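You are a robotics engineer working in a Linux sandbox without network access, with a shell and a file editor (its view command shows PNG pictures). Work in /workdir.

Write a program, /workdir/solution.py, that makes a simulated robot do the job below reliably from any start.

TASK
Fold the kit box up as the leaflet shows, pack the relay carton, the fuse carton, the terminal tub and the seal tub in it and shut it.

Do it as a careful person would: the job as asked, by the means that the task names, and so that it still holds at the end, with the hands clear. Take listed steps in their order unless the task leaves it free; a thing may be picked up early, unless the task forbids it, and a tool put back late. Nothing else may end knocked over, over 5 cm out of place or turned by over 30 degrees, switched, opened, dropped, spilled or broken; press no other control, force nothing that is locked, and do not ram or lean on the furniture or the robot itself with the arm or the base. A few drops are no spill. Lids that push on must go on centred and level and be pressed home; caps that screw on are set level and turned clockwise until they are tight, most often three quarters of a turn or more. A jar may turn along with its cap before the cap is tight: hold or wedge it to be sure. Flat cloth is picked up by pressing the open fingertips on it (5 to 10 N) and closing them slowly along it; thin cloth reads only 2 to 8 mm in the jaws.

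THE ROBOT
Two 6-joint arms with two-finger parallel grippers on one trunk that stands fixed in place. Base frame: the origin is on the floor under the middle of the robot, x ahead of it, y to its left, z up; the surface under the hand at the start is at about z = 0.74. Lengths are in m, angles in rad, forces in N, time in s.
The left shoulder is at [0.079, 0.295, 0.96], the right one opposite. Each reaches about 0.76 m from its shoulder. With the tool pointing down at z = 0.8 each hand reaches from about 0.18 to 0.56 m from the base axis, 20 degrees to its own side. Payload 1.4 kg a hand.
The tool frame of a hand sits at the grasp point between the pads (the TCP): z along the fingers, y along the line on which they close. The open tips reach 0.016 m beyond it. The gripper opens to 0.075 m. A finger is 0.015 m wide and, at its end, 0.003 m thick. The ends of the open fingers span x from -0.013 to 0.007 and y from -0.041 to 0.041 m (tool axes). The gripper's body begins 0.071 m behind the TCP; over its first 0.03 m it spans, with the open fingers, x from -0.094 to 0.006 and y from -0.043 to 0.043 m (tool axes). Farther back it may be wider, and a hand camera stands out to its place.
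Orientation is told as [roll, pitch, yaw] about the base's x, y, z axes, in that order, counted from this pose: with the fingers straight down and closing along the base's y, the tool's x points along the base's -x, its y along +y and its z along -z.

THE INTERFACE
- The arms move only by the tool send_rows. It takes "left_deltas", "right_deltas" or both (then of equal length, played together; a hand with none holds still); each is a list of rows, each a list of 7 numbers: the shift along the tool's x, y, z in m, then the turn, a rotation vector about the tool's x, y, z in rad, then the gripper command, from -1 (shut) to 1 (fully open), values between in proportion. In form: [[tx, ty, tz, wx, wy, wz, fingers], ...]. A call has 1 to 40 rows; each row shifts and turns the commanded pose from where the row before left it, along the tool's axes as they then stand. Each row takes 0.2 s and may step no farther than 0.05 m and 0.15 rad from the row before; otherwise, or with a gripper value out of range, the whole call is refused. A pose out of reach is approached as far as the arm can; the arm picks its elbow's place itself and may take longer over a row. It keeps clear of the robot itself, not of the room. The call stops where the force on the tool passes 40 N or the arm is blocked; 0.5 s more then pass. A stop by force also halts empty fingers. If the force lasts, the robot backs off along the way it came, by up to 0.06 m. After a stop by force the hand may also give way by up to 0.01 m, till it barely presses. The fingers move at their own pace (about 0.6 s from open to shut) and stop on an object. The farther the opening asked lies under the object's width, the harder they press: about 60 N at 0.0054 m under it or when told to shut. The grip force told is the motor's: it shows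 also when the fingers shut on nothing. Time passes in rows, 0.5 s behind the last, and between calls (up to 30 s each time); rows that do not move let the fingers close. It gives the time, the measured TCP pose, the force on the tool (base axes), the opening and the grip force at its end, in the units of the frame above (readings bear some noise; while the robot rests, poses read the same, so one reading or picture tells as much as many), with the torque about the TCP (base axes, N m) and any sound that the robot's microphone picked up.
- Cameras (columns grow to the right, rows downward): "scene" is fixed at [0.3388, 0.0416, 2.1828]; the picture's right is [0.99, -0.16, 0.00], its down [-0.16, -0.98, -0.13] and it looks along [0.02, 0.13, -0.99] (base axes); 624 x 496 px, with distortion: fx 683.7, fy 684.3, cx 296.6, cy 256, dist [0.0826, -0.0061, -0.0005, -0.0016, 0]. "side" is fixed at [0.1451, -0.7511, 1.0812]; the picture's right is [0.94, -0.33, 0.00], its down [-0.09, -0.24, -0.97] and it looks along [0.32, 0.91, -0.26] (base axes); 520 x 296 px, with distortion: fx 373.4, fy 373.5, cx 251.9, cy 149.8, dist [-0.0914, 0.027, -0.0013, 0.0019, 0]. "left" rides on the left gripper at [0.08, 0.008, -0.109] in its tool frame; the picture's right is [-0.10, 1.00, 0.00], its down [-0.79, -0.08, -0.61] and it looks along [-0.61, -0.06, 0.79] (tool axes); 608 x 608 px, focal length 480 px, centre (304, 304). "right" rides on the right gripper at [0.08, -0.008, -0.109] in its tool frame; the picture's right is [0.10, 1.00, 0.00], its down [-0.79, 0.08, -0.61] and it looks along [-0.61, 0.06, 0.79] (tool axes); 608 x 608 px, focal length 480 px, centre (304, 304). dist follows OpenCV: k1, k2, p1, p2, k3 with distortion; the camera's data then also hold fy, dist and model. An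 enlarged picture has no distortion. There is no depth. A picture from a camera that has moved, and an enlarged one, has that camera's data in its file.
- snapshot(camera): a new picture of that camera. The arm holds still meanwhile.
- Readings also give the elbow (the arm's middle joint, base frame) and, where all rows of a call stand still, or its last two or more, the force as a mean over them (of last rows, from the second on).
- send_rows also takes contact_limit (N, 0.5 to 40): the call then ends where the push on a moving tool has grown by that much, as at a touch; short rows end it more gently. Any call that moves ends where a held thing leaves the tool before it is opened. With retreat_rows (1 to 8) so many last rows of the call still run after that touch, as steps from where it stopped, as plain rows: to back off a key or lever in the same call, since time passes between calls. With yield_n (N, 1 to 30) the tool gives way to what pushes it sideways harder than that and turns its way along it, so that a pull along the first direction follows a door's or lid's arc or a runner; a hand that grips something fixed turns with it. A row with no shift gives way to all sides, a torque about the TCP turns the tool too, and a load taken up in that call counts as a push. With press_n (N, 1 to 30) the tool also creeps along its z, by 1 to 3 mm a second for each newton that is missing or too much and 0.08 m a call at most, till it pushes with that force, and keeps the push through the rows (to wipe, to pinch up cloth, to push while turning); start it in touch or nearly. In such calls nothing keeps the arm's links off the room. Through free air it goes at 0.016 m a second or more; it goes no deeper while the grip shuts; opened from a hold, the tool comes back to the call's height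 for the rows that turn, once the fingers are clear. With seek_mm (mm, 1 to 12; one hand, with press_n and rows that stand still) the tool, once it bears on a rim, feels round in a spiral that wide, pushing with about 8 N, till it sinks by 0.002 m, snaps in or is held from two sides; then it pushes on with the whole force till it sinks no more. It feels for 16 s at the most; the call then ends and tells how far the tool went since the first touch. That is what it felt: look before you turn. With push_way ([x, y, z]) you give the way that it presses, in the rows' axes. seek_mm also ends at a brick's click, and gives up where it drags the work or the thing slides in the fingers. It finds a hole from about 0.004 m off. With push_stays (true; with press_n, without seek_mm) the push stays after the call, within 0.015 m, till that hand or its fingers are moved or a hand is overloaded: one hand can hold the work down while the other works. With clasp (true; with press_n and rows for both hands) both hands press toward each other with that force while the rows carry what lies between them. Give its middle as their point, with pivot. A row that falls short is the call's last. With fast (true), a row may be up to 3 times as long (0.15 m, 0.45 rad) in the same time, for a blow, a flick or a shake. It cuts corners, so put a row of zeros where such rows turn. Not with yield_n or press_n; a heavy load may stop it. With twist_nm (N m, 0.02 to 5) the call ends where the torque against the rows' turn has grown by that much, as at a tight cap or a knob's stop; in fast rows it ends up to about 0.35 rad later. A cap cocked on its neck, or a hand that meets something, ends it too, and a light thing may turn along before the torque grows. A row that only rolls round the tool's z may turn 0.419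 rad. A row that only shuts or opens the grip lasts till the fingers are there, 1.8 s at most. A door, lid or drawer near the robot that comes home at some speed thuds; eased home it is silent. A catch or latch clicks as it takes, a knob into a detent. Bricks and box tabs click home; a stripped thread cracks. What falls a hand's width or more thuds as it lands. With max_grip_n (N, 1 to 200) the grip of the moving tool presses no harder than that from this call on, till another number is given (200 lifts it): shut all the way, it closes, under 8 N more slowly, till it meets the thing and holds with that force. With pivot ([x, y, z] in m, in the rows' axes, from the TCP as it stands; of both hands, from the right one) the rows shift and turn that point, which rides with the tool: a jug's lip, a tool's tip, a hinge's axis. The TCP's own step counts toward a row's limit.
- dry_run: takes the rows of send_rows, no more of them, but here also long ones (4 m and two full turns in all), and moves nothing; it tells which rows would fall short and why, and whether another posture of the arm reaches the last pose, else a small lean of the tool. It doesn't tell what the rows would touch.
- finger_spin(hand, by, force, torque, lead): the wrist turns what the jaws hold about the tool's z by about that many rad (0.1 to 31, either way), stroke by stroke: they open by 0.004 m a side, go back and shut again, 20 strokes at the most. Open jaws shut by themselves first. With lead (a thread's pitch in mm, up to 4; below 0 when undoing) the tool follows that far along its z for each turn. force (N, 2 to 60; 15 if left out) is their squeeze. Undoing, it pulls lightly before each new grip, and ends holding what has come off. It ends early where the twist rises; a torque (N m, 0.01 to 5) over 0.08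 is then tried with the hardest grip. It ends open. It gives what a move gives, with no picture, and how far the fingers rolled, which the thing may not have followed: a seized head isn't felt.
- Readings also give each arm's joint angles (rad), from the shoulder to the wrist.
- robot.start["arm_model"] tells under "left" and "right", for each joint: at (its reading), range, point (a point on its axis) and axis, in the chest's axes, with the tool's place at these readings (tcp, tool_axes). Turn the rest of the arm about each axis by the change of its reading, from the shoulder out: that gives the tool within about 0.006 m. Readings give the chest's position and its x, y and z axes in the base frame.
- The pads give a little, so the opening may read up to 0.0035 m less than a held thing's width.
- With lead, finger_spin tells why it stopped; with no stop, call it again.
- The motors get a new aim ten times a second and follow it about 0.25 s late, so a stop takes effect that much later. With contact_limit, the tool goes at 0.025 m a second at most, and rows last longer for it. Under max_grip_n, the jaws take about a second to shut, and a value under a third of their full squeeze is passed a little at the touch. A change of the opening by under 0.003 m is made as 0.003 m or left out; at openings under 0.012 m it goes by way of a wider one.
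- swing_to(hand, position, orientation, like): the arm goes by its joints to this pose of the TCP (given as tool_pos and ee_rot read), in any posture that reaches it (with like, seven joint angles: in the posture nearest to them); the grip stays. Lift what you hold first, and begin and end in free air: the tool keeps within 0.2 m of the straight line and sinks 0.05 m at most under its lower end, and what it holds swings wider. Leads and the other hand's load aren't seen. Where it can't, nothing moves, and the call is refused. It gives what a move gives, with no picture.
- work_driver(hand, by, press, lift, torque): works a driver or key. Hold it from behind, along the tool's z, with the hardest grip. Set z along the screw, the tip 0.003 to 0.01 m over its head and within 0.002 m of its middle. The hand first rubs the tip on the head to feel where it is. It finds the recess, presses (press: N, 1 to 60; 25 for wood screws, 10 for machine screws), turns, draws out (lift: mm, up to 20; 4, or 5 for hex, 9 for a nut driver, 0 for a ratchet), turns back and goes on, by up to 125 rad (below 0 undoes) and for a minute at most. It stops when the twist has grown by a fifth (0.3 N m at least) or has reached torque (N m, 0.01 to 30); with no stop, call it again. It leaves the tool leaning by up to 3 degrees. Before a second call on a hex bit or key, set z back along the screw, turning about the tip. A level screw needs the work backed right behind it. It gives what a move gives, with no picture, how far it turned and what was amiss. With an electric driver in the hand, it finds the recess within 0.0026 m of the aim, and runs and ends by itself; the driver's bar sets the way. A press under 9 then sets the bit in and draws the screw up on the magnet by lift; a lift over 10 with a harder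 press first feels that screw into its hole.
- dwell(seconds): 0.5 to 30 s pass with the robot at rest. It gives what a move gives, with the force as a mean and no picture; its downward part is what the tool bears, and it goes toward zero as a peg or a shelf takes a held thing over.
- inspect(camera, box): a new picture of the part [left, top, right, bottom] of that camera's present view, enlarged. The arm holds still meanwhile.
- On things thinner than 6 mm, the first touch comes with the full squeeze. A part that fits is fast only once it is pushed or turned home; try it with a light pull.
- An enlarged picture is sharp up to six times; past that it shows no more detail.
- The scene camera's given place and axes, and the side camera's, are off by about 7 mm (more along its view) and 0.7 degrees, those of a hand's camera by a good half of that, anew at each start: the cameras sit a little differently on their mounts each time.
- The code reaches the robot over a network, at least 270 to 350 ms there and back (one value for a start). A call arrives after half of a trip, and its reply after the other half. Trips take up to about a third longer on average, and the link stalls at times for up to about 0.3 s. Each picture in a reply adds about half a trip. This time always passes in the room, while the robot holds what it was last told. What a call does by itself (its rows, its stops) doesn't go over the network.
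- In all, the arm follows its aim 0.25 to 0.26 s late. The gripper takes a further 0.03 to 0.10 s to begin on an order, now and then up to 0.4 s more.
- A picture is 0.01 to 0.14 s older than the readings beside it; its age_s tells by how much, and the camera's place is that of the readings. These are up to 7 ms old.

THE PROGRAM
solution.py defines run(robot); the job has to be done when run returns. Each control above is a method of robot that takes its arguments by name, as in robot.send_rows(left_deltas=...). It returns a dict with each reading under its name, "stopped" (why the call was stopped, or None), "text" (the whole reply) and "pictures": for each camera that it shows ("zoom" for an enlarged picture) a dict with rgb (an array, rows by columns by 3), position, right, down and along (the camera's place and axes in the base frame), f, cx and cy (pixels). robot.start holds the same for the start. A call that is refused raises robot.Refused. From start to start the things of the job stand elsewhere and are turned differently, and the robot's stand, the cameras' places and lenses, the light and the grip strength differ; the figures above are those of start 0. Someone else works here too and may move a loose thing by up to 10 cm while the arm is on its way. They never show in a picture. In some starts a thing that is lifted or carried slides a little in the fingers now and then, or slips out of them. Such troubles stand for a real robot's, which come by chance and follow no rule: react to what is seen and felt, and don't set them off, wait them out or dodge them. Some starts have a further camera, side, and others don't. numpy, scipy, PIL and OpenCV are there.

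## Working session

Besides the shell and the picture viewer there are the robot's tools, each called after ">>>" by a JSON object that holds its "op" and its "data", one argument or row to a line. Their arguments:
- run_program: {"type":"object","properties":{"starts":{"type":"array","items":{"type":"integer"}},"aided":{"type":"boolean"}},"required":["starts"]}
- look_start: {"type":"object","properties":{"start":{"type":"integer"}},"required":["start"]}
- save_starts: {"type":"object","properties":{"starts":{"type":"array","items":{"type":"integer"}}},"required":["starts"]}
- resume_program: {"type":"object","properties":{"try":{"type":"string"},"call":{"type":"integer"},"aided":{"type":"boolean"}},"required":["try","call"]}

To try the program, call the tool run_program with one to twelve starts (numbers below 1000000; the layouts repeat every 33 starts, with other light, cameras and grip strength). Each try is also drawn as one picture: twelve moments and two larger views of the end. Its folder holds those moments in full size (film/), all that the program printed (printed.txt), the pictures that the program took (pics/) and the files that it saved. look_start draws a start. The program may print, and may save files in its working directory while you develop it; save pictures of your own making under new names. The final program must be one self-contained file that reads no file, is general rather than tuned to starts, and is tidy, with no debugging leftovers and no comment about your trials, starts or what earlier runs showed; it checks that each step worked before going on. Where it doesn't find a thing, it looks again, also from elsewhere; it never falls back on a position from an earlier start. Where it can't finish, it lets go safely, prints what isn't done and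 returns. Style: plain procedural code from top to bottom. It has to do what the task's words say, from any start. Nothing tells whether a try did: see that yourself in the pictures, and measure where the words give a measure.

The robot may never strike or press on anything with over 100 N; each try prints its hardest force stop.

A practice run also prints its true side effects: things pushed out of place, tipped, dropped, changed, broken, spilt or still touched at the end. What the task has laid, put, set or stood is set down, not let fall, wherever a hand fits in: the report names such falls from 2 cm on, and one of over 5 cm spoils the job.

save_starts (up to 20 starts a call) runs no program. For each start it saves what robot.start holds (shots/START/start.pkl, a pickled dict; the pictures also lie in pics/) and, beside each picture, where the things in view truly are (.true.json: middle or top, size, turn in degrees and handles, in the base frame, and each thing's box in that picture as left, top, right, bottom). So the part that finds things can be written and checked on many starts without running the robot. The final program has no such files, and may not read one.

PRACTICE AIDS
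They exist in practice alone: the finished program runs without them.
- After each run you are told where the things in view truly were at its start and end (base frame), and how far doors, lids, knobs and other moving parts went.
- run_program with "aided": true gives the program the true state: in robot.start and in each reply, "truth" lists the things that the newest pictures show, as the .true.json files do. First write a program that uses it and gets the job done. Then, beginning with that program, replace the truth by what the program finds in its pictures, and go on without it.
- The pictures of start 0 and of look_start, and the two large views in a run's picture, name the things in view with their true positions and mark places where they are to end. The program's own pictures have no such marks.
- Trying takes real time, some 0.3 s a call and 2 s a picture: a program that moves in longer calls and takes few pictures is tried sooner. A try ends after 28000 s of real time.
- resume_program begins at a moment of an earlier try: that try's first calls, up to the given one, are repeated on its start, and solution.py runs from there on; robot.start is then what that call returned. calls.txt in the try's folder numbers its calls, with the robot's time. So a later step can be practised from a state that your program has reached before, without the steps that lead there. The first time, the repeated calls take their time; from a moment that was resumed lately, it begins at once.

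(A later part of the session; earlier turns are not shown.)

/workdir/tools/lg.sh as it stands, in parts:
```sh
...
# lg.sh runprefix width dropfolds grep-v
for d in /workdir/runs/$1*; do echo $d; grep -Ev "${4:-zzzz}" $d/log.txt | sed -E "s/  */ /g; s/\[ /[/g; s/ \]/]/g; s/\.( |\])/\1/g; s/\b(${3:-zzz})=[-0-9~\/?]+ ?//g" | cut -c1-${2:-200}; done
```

```bash
cd /workdir; cat dev/moves.py; cat dev/items.py
```

```text
import core
from core import *
from steps import *
from items import *

# ---------------------------------------------------------------- bringing the box where the arms can work on it

VIEWS = [  # place of the fingertips (mm) and stance from which a hand's camera looks at the blank
    ((60, 30, 130), (-60, -30, 15)), ((60, 40, 90), (-100, 0, 25)), ((60, 10, 110), (-10, -90, 10)),
    ((100, 20, 50), (-80, 0, 35)), ((40, 60, 60), (-50, -60, 15))]
PLACES = {  # for each part of the job, places for the box (x, y, yaw), from the one that the arms reach best
    'sides': [(0.44, 0, -90), (0.435, -0.04, -94), (0.4, -0.07, -98), (0.385, -0.12, -101), (0.33, -0.2, -110)],
    'front': [(0.44, 0, -90), (0.435, -0.04, -94), (0.435, -0.11, -95), (0.43, -0.17, -99)],
    'lid': [(0.385, 0, -92), (0.37, -0.06, -95), (0.34, -0.12, -95), (0.32, -0.18, -95)],
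    'wings': [(0.385, 0, -92), (0.37, -0.04, -95), (0.33, -0.06, -90), (0.3, -0.1, -90)],
}
BLANK = RIM_POINT[::5]
TAKEN_UP = {  # points that the box and the hands reach on the leaflet's side
    'sides': np.vstack([BLANK, [-0.17, 0.18, 0.085]]), 'front': BLANK, 'lid': BLANK,
    'wings': np.array([(x, 0.135, 0.05) for x in np.linspace(-0.34, 0.1, 20)])}
MIDDLE = frame(p=(0, 0.055, 0))
GRIPS = [  # two points of the blank's edge (mm) with their outward bearings, and the force that squeezes them
    (((129.3, 45), 0), ((-129.3, 45), 180), 6), (((129.3, 50), 0), ((-129.3, -25), 180), 6),
    (((129.3, -25), 0), ((-129.3, 50), 180), 6), (((0, 267.3), 90), ((0, -156.2), -90), 5),
    (((50, 267.3), 90), ((-48, -159.2), -90), 5), (((-50, 267.3), 90), ((48, -159.2), -90), 5)]


def calibrate(hand, count):
    """Look at the flat blank from several sides, to learn where the hand and its camera truly are."""
    middle = box_place() @ MIDDLE
    upright = place_of(min(middle[0, 3] - 0.055, 0.43), np.clip(middle[1, 3], -0.2, 0.2), -90)
    seen = 0
    for k, (place, stance) in enumerate(VIEWS * 2):
        M = upright @ inv(box_place()) @ step(hand, place, stance).pose
        while joint_room(hand, M) < 0.25 and np.linalg.norm((M[:3, 3] - SHOULDER[hand])[:2]) > 0.33:
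            M = shifted(M, 0.01 * unit((SHOULDER[hand] - M[:3, 3]) * [1, 1, 0]))
        while stand_gaps(hand_points(M, 75)).min() < 0.05:
            M = shifted(M, [-0.01, 0, 0])
        if joint_room(hand, M) < 0.1 or room_gap(hand_points(M, 75)) < 0.03:
            continue
        travel(hand, Step(M, 75), speed=0.22)
        if not S.calibrated[hand]:
            absorb_fingertips(hand, take(hand))
        if look(hand):
            seen, S.calibrated[hand] = seen + 1, S.calibrated[hand] or seen > 0
        elif k % 2:
            withdraw(hand)
            locate()
        if seen == count:
            return withdraw(hand)
    raise Unfinished("the %s hand's camera could not make out the blank" % hand)


def locate(*doubtful):
    """Find the box from above, and read these folds afresh; if it has been moved, search the bench for it."""
    box_may_have_moved(0.006, 0.04)
    if look('scene', *doubtful):
        return
    withdraw(*HANDS)
    for turn in (30, 60, 180):
        search_box(turn)
        if look('scene', *doubtful):
            return
    raise Unfinished('the box could not be made out')


def outline_gap(B):
    """How far the flat blank would be from the leaflet's stand at this place."""
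    return stand_gaps(apply(B, BLANK)).min()


def best_place(part):
    """The place for a part of the job that the arms reach best, on the bench and clear of the leaflet."""
    for A, B in zip(PLACES[part], PLACES[part][1:]):
        for x, y, yaw in np.linspace(A, B, 8):
            x = max(x, S.edge + (0.07 if part == 'wings' else 0.075))
            if part in ('sides', 'front') and x > 0.42 and 0.142 < x - S.edge < 0.178:
                x = S.edge + (0.142 if S.edge > 0.278 else 0.178)
            place = place_of(x, y, yaw)
            if stand_gaps(apply(place, TAKEN_UP[part])).min() > 0.018:
                return place
    return place


def is_at(place, far=0.012, angle=4):
    return all(np.less(apart(box_place(), place), (far, angle * DEG)))


def way_to(place):
    """Places by which the flat blank gets to a place, giving way to the leaflet's stand as it turns."""
    A, B = box_place() @ MIDDLE, place @ MIDDLE
    far, angle = apart(A, B)
    way = []
    for s in np.linspace(0, 1, int(max(far / 0.015, angle / 0.1)) + 2):
        M = between(A, B, s) @ inv(MIDDLE)
        while 0 < s < 1 and outline_gap(M) < min(0.015, outline_gap(box_place())):
            M = shifted(M, S.stand[:3, :3] @ [-0.002, -0.003, 0])
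        way.append(M)
    return way


def on_edge(edge, tilt, out=0, z=0, force=(0, 0, 0)):
    """The outer finger's pad at a point of the blank's edge, the hand leant by tilt along that edge."""
    (x, y), bearing = edge
    along = min((bearing - 90, bearing + 90), key=lambda b: cos(b + S.x[5] / DEG))
    outward, aside = (np.array([cos(b), sin(b), 0]) for b in (bearing, along))
    lean = 8 * outward + tilt * aside
    stance = along, np.arctan2(lean[1], lean[0]) / DEG, np.linalg.norm(lean)
    return step('right', np.array([x, y, z + 6 * sin(abs(tilt))]) + out * outward, stance, 36, bearing, force)


def longest_hold(hand, edge, way):
    """For how many places of a way a hand can keep its pad on this edge, and with what tilt."""
    best = 0, 0
    for tilt in (0, 14, 28):
        held = inv(box_place()) @ on_edge(edge, tilt).pose
        fits = [joint_room(hand, shifted(B @ held, 0.03 * UP)) > 0.15 and room_gap(hand_points(B @ held, 36)) > 0.02 for B in way]
        count = (fits + [False]).index(False) * (apply(box_place(), [*np.array(edge[0]) * MM, 0])[0] > S.edge + 0.02)
        best = max(best, (count, tilt), key=lambda b: b[0])
    return best


def carry_blank(way):
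    """Squeeze the flat blank between a finger of each hand and carry it along a way as far as they can."""
    best = (1,)
    for one, other, squeeze in GRIPS:
        for edges in ({'left': one, 'right': other}, {'left': other, 'right': one}):
            holds = {hand: longest_hold(hand, edges[hand], way) for hand in HANDS}
            best = max(best, (min(hold[0] for hold in holds.values()), edges, holds, squeeze), key=lambda b: b[0])
    if len(best) == 1:
        raise Unfinished('the blank could not be brought within reach')
    count, edges, holds, squeeze = best
    core.trace('carry %d of %d %s %s' % (count, len(way), edges, holds))  #dev

    def both(*steps):
        paths = {}
        for hand in HANDS:
            inward = unit(np.r_[np.subtract(edges[OTHER[hand]][0], edges[hand][0]), 0])
            paths[hand] = [on_edge(edges[hand], holds[hand][1], out, z, push * inward - down * UP) for out, z, push, down in steps]
        return paths
    for hand in HANDS:
        travel(hand, *both((10, 55, 0, 0), (10, 30, 0, 0))[hand])
        look_before(hand)
    follow(both((9, 8, 0, 0), (7, 0, 0, 4)), 0.05)
    follow(both((0, 0, squeeze, 3)), 0.02, rest=2)
    follow(both((0, 0, squeeze, 0), (0, 10, squeeze, 0)), 0.03)
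    paths = {hand: [] for hand in HANDS}
    for B in way[1:count]:
        put_estimate(B)
        for hand, path in both((0, 10, squeeze, 0)).items():
            paths[hand] += path
    follow(paths, 0.05, 0.25)
    settle(HANDS, 0.004, 2)
    follow(both((0, 1, squeeze, 0), (0, 1, 0, 0), (10, 2, 0, 0)), 0.04)
    follow(both((12, 45, 0, 0)))
    box_may_have_moved(0.01, 0.06)


def lay_out():
    """Bring the flat blank to its place for folding, with the other things out of the way."""
    for _ in range(9):
        places = [best_place(part) for part in PLACES]
        way = way_to(places[0])
        make_room(way + places)
        locate()
        if is_at(places[0]):
            return
        try:
            carry_blank(way_to(places[0]))
        except Lost:
            pass
        withdraw(*HANDS)
        locate()
    raise Unfinished('the blank could not be brought within reach')


def move_by_wall(place):
    """Pinch a side wall and draw the box to a place."""
    hand = 'right' if min(S.x[1], place[1, 3]) < -0.03 else 'left'
    travel(hand, on_wall(hand, 85, 30), on_wall(hand, 55, 30))
    look_before(hand)
    follow({hand: [on_wall(hand, 22, 30)]}, 0.08)
    set_grip(hand, 0)
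    follow({hand: [on_wall(hand, 30, 0)]}, 0.05)
    shift_box(hand, place)
    follow({hand: [on_wall(hand, 23, 0)]}, 0.05)
    set_grip(hand, 30)
    follow({hand: [on_wall(hand, 85, 30)]})
import core
from core import *
from steps import *

# ---------------------------------------------------------------- the things to pack

Item = collections.namedtuple('Item', 'size round hue spot')
Sighting = collections.namedtuple('Sighting', 'centre yaw size misfit')
ITEMS = {  # size (mm); hue as a range of bearings and a least distance from the bench's; place in the box (mm)
    'relay carton': Item((46, 34, 30), False, (90, 140, 0.33), (-40, 24)),
    'fuse carton': Item((55, 32, 20), False, (-90, -53, 0.6), (-38, -21)),
    'terminal tub': Item((40, 40, 26), True, (-165, -120, 0.42), (46, 22)),
    'seal tub': Item((36, 36, 22), True, (-53, -12, 0.85), (20, -21)),
}
BEARINGS = np.stack([cos(np.arange(0, 360, 10)), sin(np.arange(0, 360, 10))], 1)


def item_points(name, centre, yaw, size):
    """Points on the edges of a thing that lies with this length, width and height."""
    if ITEMS[name].round:
        points = np.array([(*b, z) for b in BEARINGS for z in (-1, 1)])
        points = points if size == ITEMS[name].size else points[:, [0, 2, 1]]
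    else:
        points = np.array([(x, y, z) for x in (-1, -0.5, 0, 0.5, 1) for y in (-1, 0, 1) for z in (-1, 1)])
    return points * size * MM / 2 @ rz(yaw).T + centre


def fit_item(name, picture, C, pixels, floor):
    """Fit a thing's outline, upright or toppled, to the hull of these pixels."""
    seen = (pixels @ BEARINGS.T).max(0) + 0.5
    middle = (pixels.max(0) + pixels.min(0)) / 2
    ray = C[:3, :3] @ np.r_[(middle - [picture['cx'], picture['cy']]) / picture['f'], 1]
    length, width, height = ITEMS[name].size
    best = Sighting(None, 0, None, np.inf)
    for size in dict.fromkeys([(length, width, height), (length, height, width), (width, height, length)]):
        z = floor + size[2] * MM / 2
        start = C[:3, 3] + ray * (z - C[2, 3]) / ray[2]
        scale = (start - C[:3, 3]) @ C[:3, 2] / picture['f'] / MM

        def miss(v):
            outline = project(picture, C, item_points(name, [v[0], v[1], z], v[2], size))
            return ((outline @ BEARINGS.T).max(0) - seen) * scale
        for yaw in np.arange(0, 180, 45) * DEG if size[0] != size[1] else [0]:
            v = np.r_[start[:2], yaw]
            for soft in (8, 4, 2, 1, 1, 1):
                r = miss(v)
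                J = np.stack([(miss(v + d) - r) / d.sum() for d in np.diag([1e-4, 1e-4, 1e-2])], 1)
                weight = 1 / (1 + (np.maximum(r, 0) / max(soft, scale)) ** 2)
                v -= np.linalg.solve((J.T * weight) @ J + np.diag([1, 1, 50]), (J.T * weight) @ r)
            misfit = np.sqrt(np.mean(np.minimum(miss(v), 6) ** 2)) + (0 if size[2] == height else 0.5 + 0.5 * scale)
            if misfit < best.misfit:
                best = Sighting(np.r_[v[:2], z], v[2], size, misfit)
    return best


def sight_item(name, camera, picture, worst=3.0):
    """Where the picture shows a thing on the bench or in the box, or None."""
    _, red, blue, light = hues(camera, picture)
    C = camera_pose(camera, picture, S.x)
    low, high, least = ITEMS[name].hue
    bearing, strength = np.arctan2(blue + 0.18, red + 0.25) / DEG, np.hypot(blue + 0.18, red + 0.25)
    mask = ((bearing > low) & (bearing < high) & (strength > least) & (light > 0.08)).astype(np.uint8)
    pixel = picture['f'] * MM / (C[2, 3] - TABLE)
    if pixel > 1:
        mask = cv2.morphologyEx(mask, cv2.MORPH_OPEN, np.ones((3, 3)))
    ground = (bench_mask(red, blue, light) | card_mask(red, blue, light))
    count, labels = cv2.connectedComponents(cv2.dilate(mask, np.ones((int(12 * pixel) | 1,) * 2)))
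    areas = np.bincount(labels[mask > 0], minlength=count)
    best = None
    for k in np.argsort(-areas)[:5]:
        if areas[k] > 40 * pixel ** 2:
            pixels = cv2.convexHull(np.argwhere((labels == k) & (mask > 0))[:, ::-1].astype(np.int32))[:, 0]
            around = (pixels.max(0) + pixels.min(0)) / 2 + 0.9 * np.ptp(pixels, axis=0).max() * BEARINGS
            found = fit_item(name, picture, C, pixels.astype(float), TABLE + 0.001)
            if found.misfit < worst and sample(ground * 1.0, around).mean() > 0.3 and np.hypot(*found.centre[:2]) < 0.95:
                best, worst = found, found.misfit
    return best


def sightings(name):
    """Look for a thing where it was last seen, then all over the bench: from above, then with the hands' cameras."""
    def from_hand(point):
        hand = 'left' if point[1] > 0 else 'right'
        found = sight_item(name, hand, look_out(hand, np.array(point)))
        withdraw(hand)
        return found
    side = -np.sign(ITEMS[name].spot[0])
    if name in S.items:
        yield sight_item(name, 'scene', take_close(S.items[name].centre, 0.15))
        yield from_hand(S.items[name].centre)
    for y in (0.3, 0, -0.3):
        yield sight_item(name, 'scene', take_close((0.43, side * y, TABLE), 0.3))
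    for y in (0.42, -0.42, 0.18, -0.18):
        yield from_hand((0.42, side * y, TABLE))


def find_item(name):
    found = next(filter(None, sightings(name)), None)
    core.report(name, found)  #dev
    if not found:
        raise Unfinished('the %s is nowhere to be seen' % name)
    S.items[name] = found
    return found


def obstacles(but):
    """Points on the box and on the other things."""
    F = panel_frames(box_pose(), S.x[FOLDS])[RIM_PANEL]
    rim = np.einsum('nij,nj->ni', F[:, :3, :3], RIM_POINT) + F[:, :3, 3]
    things = [item_points(name, *seen[:3]) for name, seen in S.items.items() if name != but]
    return cKDTree(np.vstack([rim[rim[:, 2] > TABLE + 0.008], *things, [9, 0, 0]]))


Grasp = collections.namedtuple('Grasp', 'hand turn tilt roll')


def on_item(grasp, centre, yaw, width, height=0.0):
    """The jaws about a thing that lies here; the hand is turned from its length, then leant along and across the pads."""
    R = attitude(yaw / DEG + grasp.turn) @ ry(-grasp.tilt * DEG) @ rx(grasp.roll * DEG)
    tcp = np.r_[centre[:2], TABLE + 0.02 + height - 0.016 * (1 - cos(grasp.tilt))]
    return Step(frame(R, tcp + 0.016 * R[:, 2]), width)


def awkwardness(grasp, centre, yaw, width, near):
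    """A cost for the arm's limits and for what the hand would come close to."""
    low, high = (on_item(grasp, centre, yaw, width, h).pose for h in (0, 0.06))
    room = min(joint_room(grasp.hand, low), joint_room(grasp.hand, high))
    if room < 0.08:
        return np.inf
    points = hand_points(low, width)
    gap = min(near.query(points, distance_upper_bound=0.02)[0].min(), room_gap(points) - 0.015, 0.02)
    return 200 * max(0.35 - room, 0) + 0.2 * ((0.02 - gap) / MM) ** 2 if gap > -0.005 else np.inf


def choose_grasp(name, hands, most_tilt):
    centre, yaw, size, _ = S.items[name]
    near, best = obstacles(name), (np.inf, None)
    turns = range(0, 360, 30) if size[0] == size[1] else (0, 180)
    options = [(abs(tilt) + 3 * abs(roll) + 25 * hands.index(hand), Grasp(hand, turn, tilt, roll))
               for hand in hands for turn in turns for tilt in range(-40, 41, 8) for roll in (0, -8, 8, -16, 16)
               if -most_tilt / 2 <= tilt <= most_tilt]
    for cost, grasp in sorted(options):
        if cost < best[0]:
            best = min(best, (cost + awkwardness(grasp, centre, yaw, size[1] + 24, near), grasp), key=lambda b: b[0])
    return best[1]


def holding(hand, size):
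    return abs(S.now[hand + '_gripper_width'] / MM - size[1]) < 6


def pick(name, grasp):
    """Take a thing up gently. Gives whether the hand has it."""
    hand = grasp.hand
    centre, yaw, size, _ = S.items[name]
    travel(hand, on_item(grasp, centre, yaw, 75, 0.06))
    found = sight_item(name, hand, take(hand))
    core.report(name, found)  #dev
    if not found or np.linalg.norm(found.centre - centre) > 0.025 or found.size != size:
        return False
    centre, yaw = found.centre, yaw + wrap(2 * (found.yaw - yaw)) / 2 * (size[0] != size[1])
    S.items[name] = found._replace(yaw=yaw)
    if min(joint_room(hand, on_item(grasp, centre, yaw, 0, h).pose) for h in (0, 0.04)) < -0.1:
        return False
    follow({hand: [on_item(grasp, centre, yaw, size[1] + 24, h) for h in (0.04, 0)]}, 0.06)
    settle([hand], 0.002, 2)
    set_grip(hand, 0, max_grip_n=8)
    wait(0.5)
    follow({hand: [on_item(grasp, centre, yaw, 0, 0.02)]}, 0.06)
    return holding(hand, size)


def put(name, grasp, centre, yaw, floor):
    """Set the held thing down and draw the hand up from it."""
    hand, size = grasp.hand, S.items[name].size
    follow({hand: [on_item(grasp, centre, yaw, 0, floor + h) for h in (0.012, 0)]}, 0.04, rest=2)
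    wide = S.now[hand + '_gripper_width'] / MM + 9
    set_grip(hand, wide, max_grip_n=200)
    follow({hand: [on_item(grasp, centre, yaw, wide, 0.07)]}, 0.06)
    S.items[name] = Sighting(np.r_[centre[:2], TABLE + floor + size[2] * MM / 2], yaw, size, 0)


def own_hand(name):
    return 'left' if ITEMS[name].spot[0] < 0 else 'right'


def in_the_way(points, places):
    """Whether a thing at these points would meet the box or the hands that work on it at any of these places."""
    x, y = np.array([apply(inv(B), points)[..., :2].T / MM for B in places]).swapaxes(0, 1)
    return ((abs(x) < 225) & (y > -225) & (y < 335) | (abs(x - 200) < 100) & (abs(y - 200) < 95)).any(0)


def parking_spot(name, grasp, places, spots):
    """The nearest of these spots that is within easy reach and out of the way, with the turn of the thing there."""
    hand, (centre, _, size, _), near = grasp.hand, S.items[name], obstacles(name)
    spots = spots[(spots[:, 0] > S.edge + 0.05) & (stand_gaps(spots) > 0.08)]
    spots = spots[~in_the_way(spots + [0, SIGN[hand] * 0.015, 0], places) & (near.query(spots)[0] > 0.06)]
    spread = np.linalg.norm(spots - SHOULDER[hand] * [1, 1, 0] - TABLE * UP, axis=1)
    for spot in spots[np.argsort(abs(spread - 0.35) + 0.4 * np.linalg.norm(spots - centre, axis=1))][:60]:
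        turned = np.arctan2(*(SHOULDER[hand] - spot)[1::-1]) - grasp.turn * DEG
        if awkwardness(grasp, spot, turned, size[1] + 9, near) < 30:
            return spot, turned
    return None


def set_aside(name, places):
    """Set a thing on a free spot of the bench, within easy reach and clear of these places of the box."""
    grasp = choose_grasp(name, [own_hand(name), OTHER[own_hand(name)]], 40)
    if not grasp:
        raise Unfinished('the %s is out of reach' % name)
    hand, (centre, yaw, size, _), near = grasp.hand, S.items[name], obstacles(name)
    level = grasp._replace(roll=0)
    parking = parking_spot(name, level, places, free_spots('scene', take('scene')))
    for y in (0.38, 0.5):
        parking = parking or parking_spot(name, level, places, free_spots(hand, look_out(hand, [0.4, -SIGN[hand] * y, TABLE])))
    if not parking:
        raise Unfinished('there is no room for the %s' % name)
    spot, turned = parking
    core.trace('aside %s %s to %s' % (name, grasp, spot))  #dev
    if pick(name, grasp):
        crowded = near.query(np.linspace(centre, spot, 30))[0].min() < 0.045
        height = 0.045 if crowded else 0.02
        travel(hand, on_item(grasp, *S.items[name][:2], 0, height), on_item(level, spot, turned, 0, height), speed=0.12)
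        if holding(hand, size):
            put(name, level, spot, turned, 0)
    set_grip(hand, 60, max_grip_n=200) if S.width[hand] == 0 else None
    withdraw(hand)


def make_room(places):
    """Set aside the things that are in the way at these places of the box."""
    withdraw(*HANDS)
    for _ in range(12):
        blocking = [name for name in ITEMS if in_the_way(find_item(name).centre, places)]
        if not blocking:
            return
        set_aside(min(blocking, key=lambda n: np.linalg.norm(S.items[n].centre - SHOULDER[own_hand(n)])), places)
    raise Unfinished('the bench could not be cleared')


def packed(name):
    x, y, _ = apply(inv(box_place()), S.items[name].centre) / MM
    return abs(x) < 70 and abs(y) < 48


def pack(name):
    hand = own_hand(name)
    grasp = choose_grasp(name, [hand], 16)
    core.trace(str(grasp))  #dev
    if not grasp:
        return set_aside(name, [box_place()])
    size = S.items[name].size
    if pick(name, grasp):
        level = grasp._replace(roll=0)
        yaw = S.x[5] + ((180 if hand == 'left' else 0) - grasp.turn) * DEG
        beside, spot = (at(*p, 0, np.eye(3))[:3, 3] for p in ((SIGN[hand] * 150, 0), ITEMS[name].spot))
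        travel(hand, on_item(grasp, *S.items[name][:2], 0, 0.045), on_item(level, beside, yaw, 0, 0.045),
               on_item(level, beside, yaw, 0, 0.055), on_item(level, spot, yaw, 0, 0.055), speed=0.12)
        if holding(hand, size) and look(hand):
            put(name, level, at(*ITEMS[name].spot, 0, np.eye(3))[:3, 3], yaw, CARD)
        elif holding(hand, size):
            follow({hand: [on_item(level, beside, yaw, 0, 0.055)]})
            put(name, level, beside, yaw, 0)
    set_grip(hand, 60, max_grip_n=200) if S.width[hand] == 0 else None
    withdraw(hand)
```

```bash
cd /workdir; for s in 26 2; do awk '/BEGIN rolling/{f=1} /STAGE close_front|UNFINISHED/{f=0} f' runs/064_start$s/log.txt | sed -E "s/  */ /g; s/\[ /[/g; s/ \]/]/g; s/\.( |\])/\1/g; s/\b(rside|lside|rbe|lbe)=[-0-9~\/?]+ ?//g" | grep -v TEXT | cut -c1-190 | head -42; echo; done
```

```text
[269] BEGIN rolling the front wall | rfe=79 lfe=78 (430 -41 742 y-96 t0) t612 real 713
[270] hold_floor R[30 10.9 18.8] e[-3 -3.1 0.8] F[-1 2 1] w0 | rfe=79 lfe=78 (430 -41 742 y-96 t0)
[271] look right True fit 0.87 n267 r5 c0 [1.7 0.2 -0.7] box [434.2 -43.7] -96.4 (430 -41 742 y-96 t0) rfe=82/79 lfe=79/78 
[272] hold_floor R[35.4 6.3 0.7] e[2.4 -7.7 -2.3] F[-1 2 21] w0 | rfe=79 lfe=78 (430 -41 741 y-96 t0)
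[273] prise_front L[-13.9 -153 10.1] e[-1.6 -0.8 -1.5] F[0 -1 1] w25 | rfe=79 lfe=78 (430 -41 741 y-96 t0)
[274] look left True fit 0.81 n290 r5 c0 [0.9 0.7 0.4] box [434 -43.8] -96.3 (430 -41 741 y-96 t0) rfe=84/79 lfe=79/78 
[275] prise_front L[-19.7 -140.2 -0.8] e[-7.4 3.9 -4.3] F[-3 -13 3] w26 | rfe=79 lfe=78 top=-4 inner=-2 (430 -41 742 y-96 t0)
[276] prise_front L[-20.8 -137.9 21] e[-8.5 4.3 -0.5] F[-2 -11 -1] w24 | rfe=79 lfe=78 front=6 top=6 inner=5 (430 -41 741 y-97 t0)
[277] prise_front L[-14.4 -155.4 8.7] e[-2.1 0.8 0.2] F[0 0 0] w23 | rfe=79 lfe=78 front=1 top=1 inner=1 (430 -41 741 y-97 t0)
[278] prise_front L[-17.9 -143 0.5] e[-5.2 2.1 -6] F[-1 -7 2] w23 | rfe=79 lfe=78 top=-3 inner=-3 (430 -41 741 y-97 t0)
[279] prise_front L[-10.2 -92.6 77.2] e[2.5 14.6 10.7] F[0 -3 -3] w23 | rfe=83 lfe=83 front=58 top=8 inner=7 (430 -41 741 y-97 t0)
[280] prise_front L[-13.8 -156 26.7] e[-1.1 3.1 0.2] F[0 1 2] w23 | rfe=79 lfe=78 front=19 (430 -41 741 y-97 t0)
[281] roll_front L[-49.3 -79.9 6.6] e[-20.3 -19.7 -12.4] F[-1 2 1] w18 | rfe=79 lfe=65 front=5 top=-1 inner=-1 (430 -41 741 y-97 t0)
[283] lock_front L[-39.8 -63.8 9.5] e[-9.8 -3.8 -7.5] F[1 6 -3] w2 | rfe=79 lfe=90 front=16 top=-1 inner=-1 (428 -41 741 y-96 t0)
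[284] lock_front L[-40.4 -64.1 8.9] e[-10.4 -4.1 -8.1] F[-2 -8 0] w2 | rfe=79 lfe=90 front=16 top=-1 inner=-1 (428 -41 741 y-95 t0)
[285] lock_front R[47.3 -65.4 57.8] e[-4.7 -3.4 1.8] F[2 -1 2] w0 | rfe=79 lfe=89 front=16 top=-1 inner=-1 (430 -43 742 y-95 t0)
[287] settle R[52.4 -61.9 55.4] e[0.4 0.1 -0.6] F[-1 0 -2] w0 | rfe=79 lfe=89 front=16 top=-1 inner=-1 (431 -43 742 y-95 t1)
[288] lock_front R[55.3 -65.3 40.6] e[3.3 -3.3 -6.4] F[-1 0 7] w0 | rfe=71 lfe=89 front=12 top=-1 inner=-1 (433 -46 742 y-95 t1)
[290] lock_front R[55.7 -72.2 36.3] e[3.7 -10.2 -9.7] F[-1 2 14] w0 | rfe=71 lfe=92 front=10 top=-1 inner=-1 (432 -47 754 y-94 t11)
[291] lock_front R[52.8 -72 39.6] e[0.8 -10 -6.4] F[-1 -1 2] w0 | rfe=71 lfe=87 front=11 top=-1 inner=-1 back=-1 (432 -47 749 y-94 t6)
[292] lock_front R[55.4 -74.4 34.7] e[3.4 -12.4 -11.3] F[-2 -1 17] w0 | rfe=70 lfe=90 front=9 top=-1 inner=-1 back=-1 (432 -47 752 y-94 t9)
[293] lock_front R[47.9 -64.7 56.2] e[-4.1 -2.7 -0.8] F[-1 -1 -3] w0 | rfe=70 lfe=83 front=16 top=-1 inner=-1 (433 -47 742 y-94 t0)
[295] lock_front L[-32.6 -62.1 13.1] e[-2.6 -2.1 -3.9] F[1 4 -1] w2 | rfe=70 lfe=88 front=16 top=-1 inner=-1 (434 -46 744 y-93 t2)
[296] lock_front L[-29.8 -59.9 17.5] e[0.2 0.1 0.5] F[-1 -4 0] w2 | rfe=70 lfe=86 front=16 top=-1 inner=-1 (438 -49 745 y-92 t1)
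[297] lock_front R[53 -69.9 36.8] e[1 -7.9 -10.2] F[-3 0 6] w0 | rfe=69 lfe=86 front=13 top=-1 inner=-1 (438 -49 744 y-92 t2)
[299] lock_front R[58.9 -74.1 30.5] e[6.9 -12.1 -15.5] F[-2 -1 12] w0 | rfe=68 lfe=89 front=10 top=-1 inner=-1 (438 -54 754 y-91 t11)
[300] lock_front R[55 -74.2 35] e[3 -12.2 -11] F[-1 1 1] w0 | rfe=68 lfe=81 front=11 top=-1 inner=-1 back=-1 (439 -54 745 y-91 t3)
[301] lock_front R[60.6 -75 28.7] e[8.6 -13 -17.3] F[-3 0 15] w0 | rfe=68 lfe=84 front=8 top=-1 inner=-1 back=-1 (440 -57 750 y-91 t8)
[302] lock_front R[51.8 -63.3 57.2] e[-0.2 -1.3 0.2] F[1 0 -2] w0 | rfe=68 lfe=78 front=16 top=-1 inner=-1 (440 -57 742 y-91 t0)
[304] lock_front L[-29.7 -58.7 18.2] e[0.3 1.3 1.2] F[2 5 -1] w2 | rfe=68 lfe=85 front=16 top=-1 inner=-1 (441 -57 744 y-91 t2)
[305] lock_front L[-30.9 -59.4 19.3] e[-0.9 0.6 2.3] F[-2 -4 1] w2 | rfe=68 lfe=84 front=16 top=-1 inner=-1 (441 -55 742 y-90 t1)
[306] lock_front R[57.9 -71 34] e[5.9 -9 -13] F[-2 1 4] w0 | rfe=67 lfe=84 front=13 top=-1 inner=-1 (442 -55 742 y-90 t0)
[308] lock_front R[63.1 -72.7 27.7] e[11.1 -10.7 -18.3] F[-2 2 9] w0 | rfe=66 lfe=82 front=5 top=-1 inner=-1 (441 -59 747 y-89 t5)
[309] lock_front R[60.5 -73.4 31] e[8.5 -11.4 -15] F[-1 -2 -1] w0 | rfe=67 lfe=78 front=14 top=-1 inner=-1 (442 -59 742 y-89 t0)
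[310] lock_front R[68.5 -75.8 23] e[16.5 -13.8 -23] F[0 0 12] w0 | rfe=66 lfe=82 front=6 top=-1 inner=-1 (442 -65 748 y-87 t6)
[311] lock_front R[52.1 -62 54.8] e[0.1 -0 -2.2] F[0 -2 0] w0 | rfe=66 lfe=78 front=14 top=-1 inner=-1 (443 -65 742 y-87 t0)
[313] lock_front L[-31.6 -61.6 70.3] e[-1.6 1.4 0.3] F[0 3 -3] w30 R[86.9 -61.1 86.8] e[-3.1 0.9 1.8] F[-1 2 -1] w0 | rfe=66 lfe=78 front=14 top=-1 inner=-1 (443 -65 742 y-87 t0)
[314] lift_hand L[-32.4 -63 83.5] e[-2.4 -0 -1.5] F[-1 -1 -1] w30 | rfe=66 lfe=78 front=14 top=-1 inner=-1 (443 -65 742 y-87 t0)
[315] stand_by L[-170.4 1.1 84.9] e[-0.4 1.1 -0.1] F[0 -4 1] w0 | rfe=66 lfe=78 front=14 top=-1 inner=-1 (443 -65 742 y-87 t0)
[316] lift_hand R[88.2 -64.2 85.7] e[-1.8 -2.2 0.7] F[-1 1 -1] w0 | rfe=66 lfe=78 front=14 top=-1 inner=-1 (443 -65 742 y-87 t0)
[317] stand_by R[166.8 -4.4 85.6] e[-3.2 -4.4 0.6] F[0 -5 0] w0 | rfe=66 lfe=78 front=14 top=-1 inner=-1 (443 -65 742 y-87 t0)
[318] look scene True fit 0.79 n513 r40 c0 box [446.9 -67.7] -87.1 (443 -65 742 y-87 t0) rfe=83/66 lfe=79/78 front=13/14 top=-6/-1 inner=33/-1

[231] BEGIN rolling the front wall | rfe=84 lfe=84 (442 0 742 y-90 t0) t628 real 744
[232] hold_floor R[33.2 13.1 18.3] e[0.2 -0.9 0.3] F[1 1 1] w0 | rfe=84 lfe=84 (442 0 742 y-90 t0)
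[233] look right True fit 0.81 n331 r5 c0 [-2.9 0.1 2.1] box [448.7 -3.8] -90.0 (442 0 742 y-90 t0) rfe=82/84 lfe=86/84 
[234] hold_floor R[35.6 8.7 -5.3] e[2.6 -5.3 -8.3] F[0 -2 20] w0 | rfe=84 lfe=84 (442 0 741 y-90 t0)
[235] prise_front L[-14.1 -155.6 11.1] e[-1.8 -3.4 -0.5] F[1 0 1] w25 | rfe=84 lfe=84 (442 0 741 y-90 t0)
[236] look left True fit 0.80 n325 r5 c0 [0.5 0.4 0.1] box [448.4 -3.9] -90.0 (442 0 741 y-90 t0) rfe=84/84 lfe=86/84 
[237] prise_front L[-14.9 -140.9 3.1] e[-2.7 3.3 -0.5] F[-3 -12 4] w26 | rfe=84 lfe=84 front=2 top=-2 inner=-3 (442 0 741 y-90 t0)
[238] prise_front L[-15.4 -138.6 23.2] e[-3.1 3.5 1.6] F[-1 -10 -1] w23 | rfe=84 lfe=84 front=7 top=6 inner=6 (443 0 741 y-91 t0)
[239] prise_front L[-14.6 -156.3 8.6] e[-2.4 -0.1 0] F[2 2 -2] w23 | rfe=84 lfe=84 top=1 inner=1 (443 0 741 y-91 t0)
[240] prise_front L[-14.5 -143.5 5.3] e[-1.8 1.6 -1.2] F[-3 -7 3] w23 | rfe=84 lfe=84 (443 0 741 y-91 t0)
[241] prise_front L[-11.2 -95.6 78.4] e[1.5 11.5 11.9] F[-2 -3 -3] w23 | rfe=84 lfe=84 front=54 top=9 inner=8 (443 0 741 y-91 t0)
[242] prise_front L[-13.4 -158.9 27.7] e[-0.7 0.3 1.2] F[0 1 3] w23 | rfe=84 lfe=84 front=19 (443 0 741 y-91 t0)
[243] roll_front L[-24.2 -55.8 45.4] e[4.8 4.5 26.4] F[-5 1 16] w18 | rfe=90 lfe=91 front=91 top=89 inner=8 (443 0 741 y-91 t0)
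[245] lock_front L[-21.8 -54.8 45.8] e[8.2 5.2 28.8] F[-2 0 12] w0 | rfe=93 lfe=93 front=91 top=94 inner=4 (443 0 741 y-91 t0)
[246] lock_front L[-21.7 -54.6 45.8] e[8.3 5.4 28.8] F[-5 -7 13] w0 | rfe=93 lfe=93 front=91 top=95 inner=4 (443 -1 741 y-91 t0)
[247] lock_front R[56.1 -64.8 52.8] e[4.1 -2.8 -3.2] F[1 0 1] w0 | rfe=93 lfe=93 front=91 top=96 inner=4 (443 -1 741 y-91 t0)
[249] settle R[51.7 -62.3 56] e[-0.3 -0.3 0] F[0 -1 -3] w0 | rfe=93 lfe=93 front=91 top=96 inner=4 (443 -1 741 y-91 t0)
[250] lock_front R[57.3 -66.9 37.1] e[5.3 -4.9 -9.9] F[0 0 8] w0 | rfe=92 lfe=93 front=91 top=96 inner=4 (444 -1 741 y-91 t0)
[252] lock_front R[57.8 -67 35.8] e[5.8 -5 -10.2] F[1 -1 16] w0 | rfe=91 lfe=91 front=91 top=96 inner=4 (443 -1 741 y-91 t0)
[253] lock_front R[55.6 -67.3 38.5] e[3.6 -5.3 -7.5] F[1 -1 4] w0 | rfe=90 lfe=91 front=91 top=96 inner=4 (444 -1 741 y-91 t0)
[254] lock_front R[58.2 -66.5 35.5] e[6.2 -4.5 -10.5] F[1 -1 18] w0 | rfe=90 lfe=91 front=91 top=96 inner=4 (444 -1 741 y-91 t0)
[255] lock_front R[54.1 -62.2 53.9] e[2.1 -0.2 -3.1] F[0 -1 -3] w0 | rfe=90 lfe=90 front=91 top=96 inner=4 (444 -1 741 y-91 t0)
[257] lock_front L[-17.5 -52.3 45.2] e[12.5 7.7 28.2] F[-2 0 9] w0 | rfe=90 lfe=90 front=91 top=96 inner=5 (444 -1 741 y-91 t0)
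[258] lock_front L[-15.4 -49 44.5] e[14.6 11 27.5] F[-3 -5 11] w0 | rfe=90 lfe=90 front=91 top=98 inner=8 (444 -1 741 y-91 t0)
[259] lock_front R[57.2 -64.8 37.2] e[5.2 -2.8 -9.8] F[-2 1 7] w0 | rfe=90 lfe=90 front=91 top=97 inner=9 (444 -1 741 y-91 t0)
[261] lock_front R[57.9 -65.1 35.9] e[5.9 -3.1 -10.1] F[-1 0 16] w0 | rfe=90 lfe=90 front=91 top=96 inner=8 (444 -1 742 y-91 t0)
[262] lock_front R[55.8 -65.2 38.4] e[3.8 -3.2 -7.6] F[-1 -1 4] w0 | rfe=90 lfe=90 front=91 top=96 inner=8 (444 -1 741 y-91 t0)
[263] lock_front R[58.3 -65 35.1] e[6.3 -3 -10.9] F[-1 0 18] w0 | rfe=90 lfe=90 front=91 top=96 inner=8 (444 -1 741 y-91 t0)
[264] lock_front R[55.7 -63.3 53.9] e[3.7 -1.3 -3.1] F[-1 1 -2] w0 | rfe=90 lfe=90 front=91 top=97 inner=8 (444 -1 741 y-91 t0)
[266] lock_front L[-15.2 -42.7 41.4] e[14.8 17.3 24.4] F[0 3 7] w0 | rfe=90 lfe=90 front=91 top=98 inner=13 (444 -1 741 y-91 t0)
[267] lock_front L[-15.2 -42.3 41.3] e[14.8 17.7 24.3] F[-2 -3 8] w0 | rfe=90 lfe=90 front=91 top=98 inner=12 (444 -1 741 y-91 t0)
[268] lock_front R[59.9 -63.7 37.3] e[7.9 -1.7 -9.7] F[-1 0 10] w0 | rfe=90 lfe=90 front=91 top=97 inner=14 (444 -1 741 y-91 t0)
[270] lock_front R[60.3 -63.9 36.2] e[8.3 -1.9 -9.8] F[0 0 16] w0 | rfe=90 lfe=90 front=91 top=96 inner=11 (443 -1 742 y-91 t0)
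[271] lock_front R[58.2 -64.3 38.5] e[6.2 -2.3 -7.5] F[1 -1 3] w0 | rfe=90 lfe=90 front=91 top=97 inner=11 (443 -1 741 y-91 t0)
[272] lock_front R[60.6 -64.3 35.5] e[8.6 -2.3 -10.5] F[0 -3 19] w0 | rfe=90 lfe=90 front=91 top=97 inner=11 (443 -1 742 y-91 t0)
[273] lock_front R[55.9 -60 52.5] e[3.9 2 -4.5] F[0 1 -2] w0 | rfe=90 lfe=90 front=91 top=97 inner=11 (443 -1 741 y-91 t0)
[275] lock_front L[-29.9 -68 67.6] e[0.1 -5 -2.4] F[-1 0 -4] w30 R[90.4 -62.3 82.2] e[0.4 -0.3 -2.8] F[-3 3 -1] w0 | rfe=84 lfe=84 front=53 top=58 inner=4 (439 0 742 y-91 t0)
[276] lift_hand L[-29.9 -65.1 85.2] e[0.1 -2.1 0.2] F[0 0 -1] w30 | rfe=84 lfe=84 front=52 top=57 inner=4 (440 0 742 y-92 t0)
[277] stand_by L[-170.4 -2.2 84.4] e[-0.4 -2.2 -0.6] F[-1 -8 0] w0 | rfe=84 lfe=84 front=52 top=57 inner=4 (440 0 742 y-92 t0)
[278] lift_hand R[91.1 -63 82.2] e[1.1 -1 -2.8] F[-1 2 -2] w0 | rfe=84 lfe=84 front=52 top=57 inner=4 (440 0 742 y-92 t0)
[279] stand_by R[169.2 -1.5 84] e[-0.8 -1.5 -1] F[0 -4 1] w0 | rfe=84 lfe=84 front=52 top=57 inner=4 (440 0 742 y-92 t0)
[280] look scene True fit 0.89 n533 r17 c0 box [446.2 -3.5] -91.1 (440 0 742 y-92 t0) rfe=84/84 lfe=86/84 front=54/52 top=52/57 inner=58/4
```

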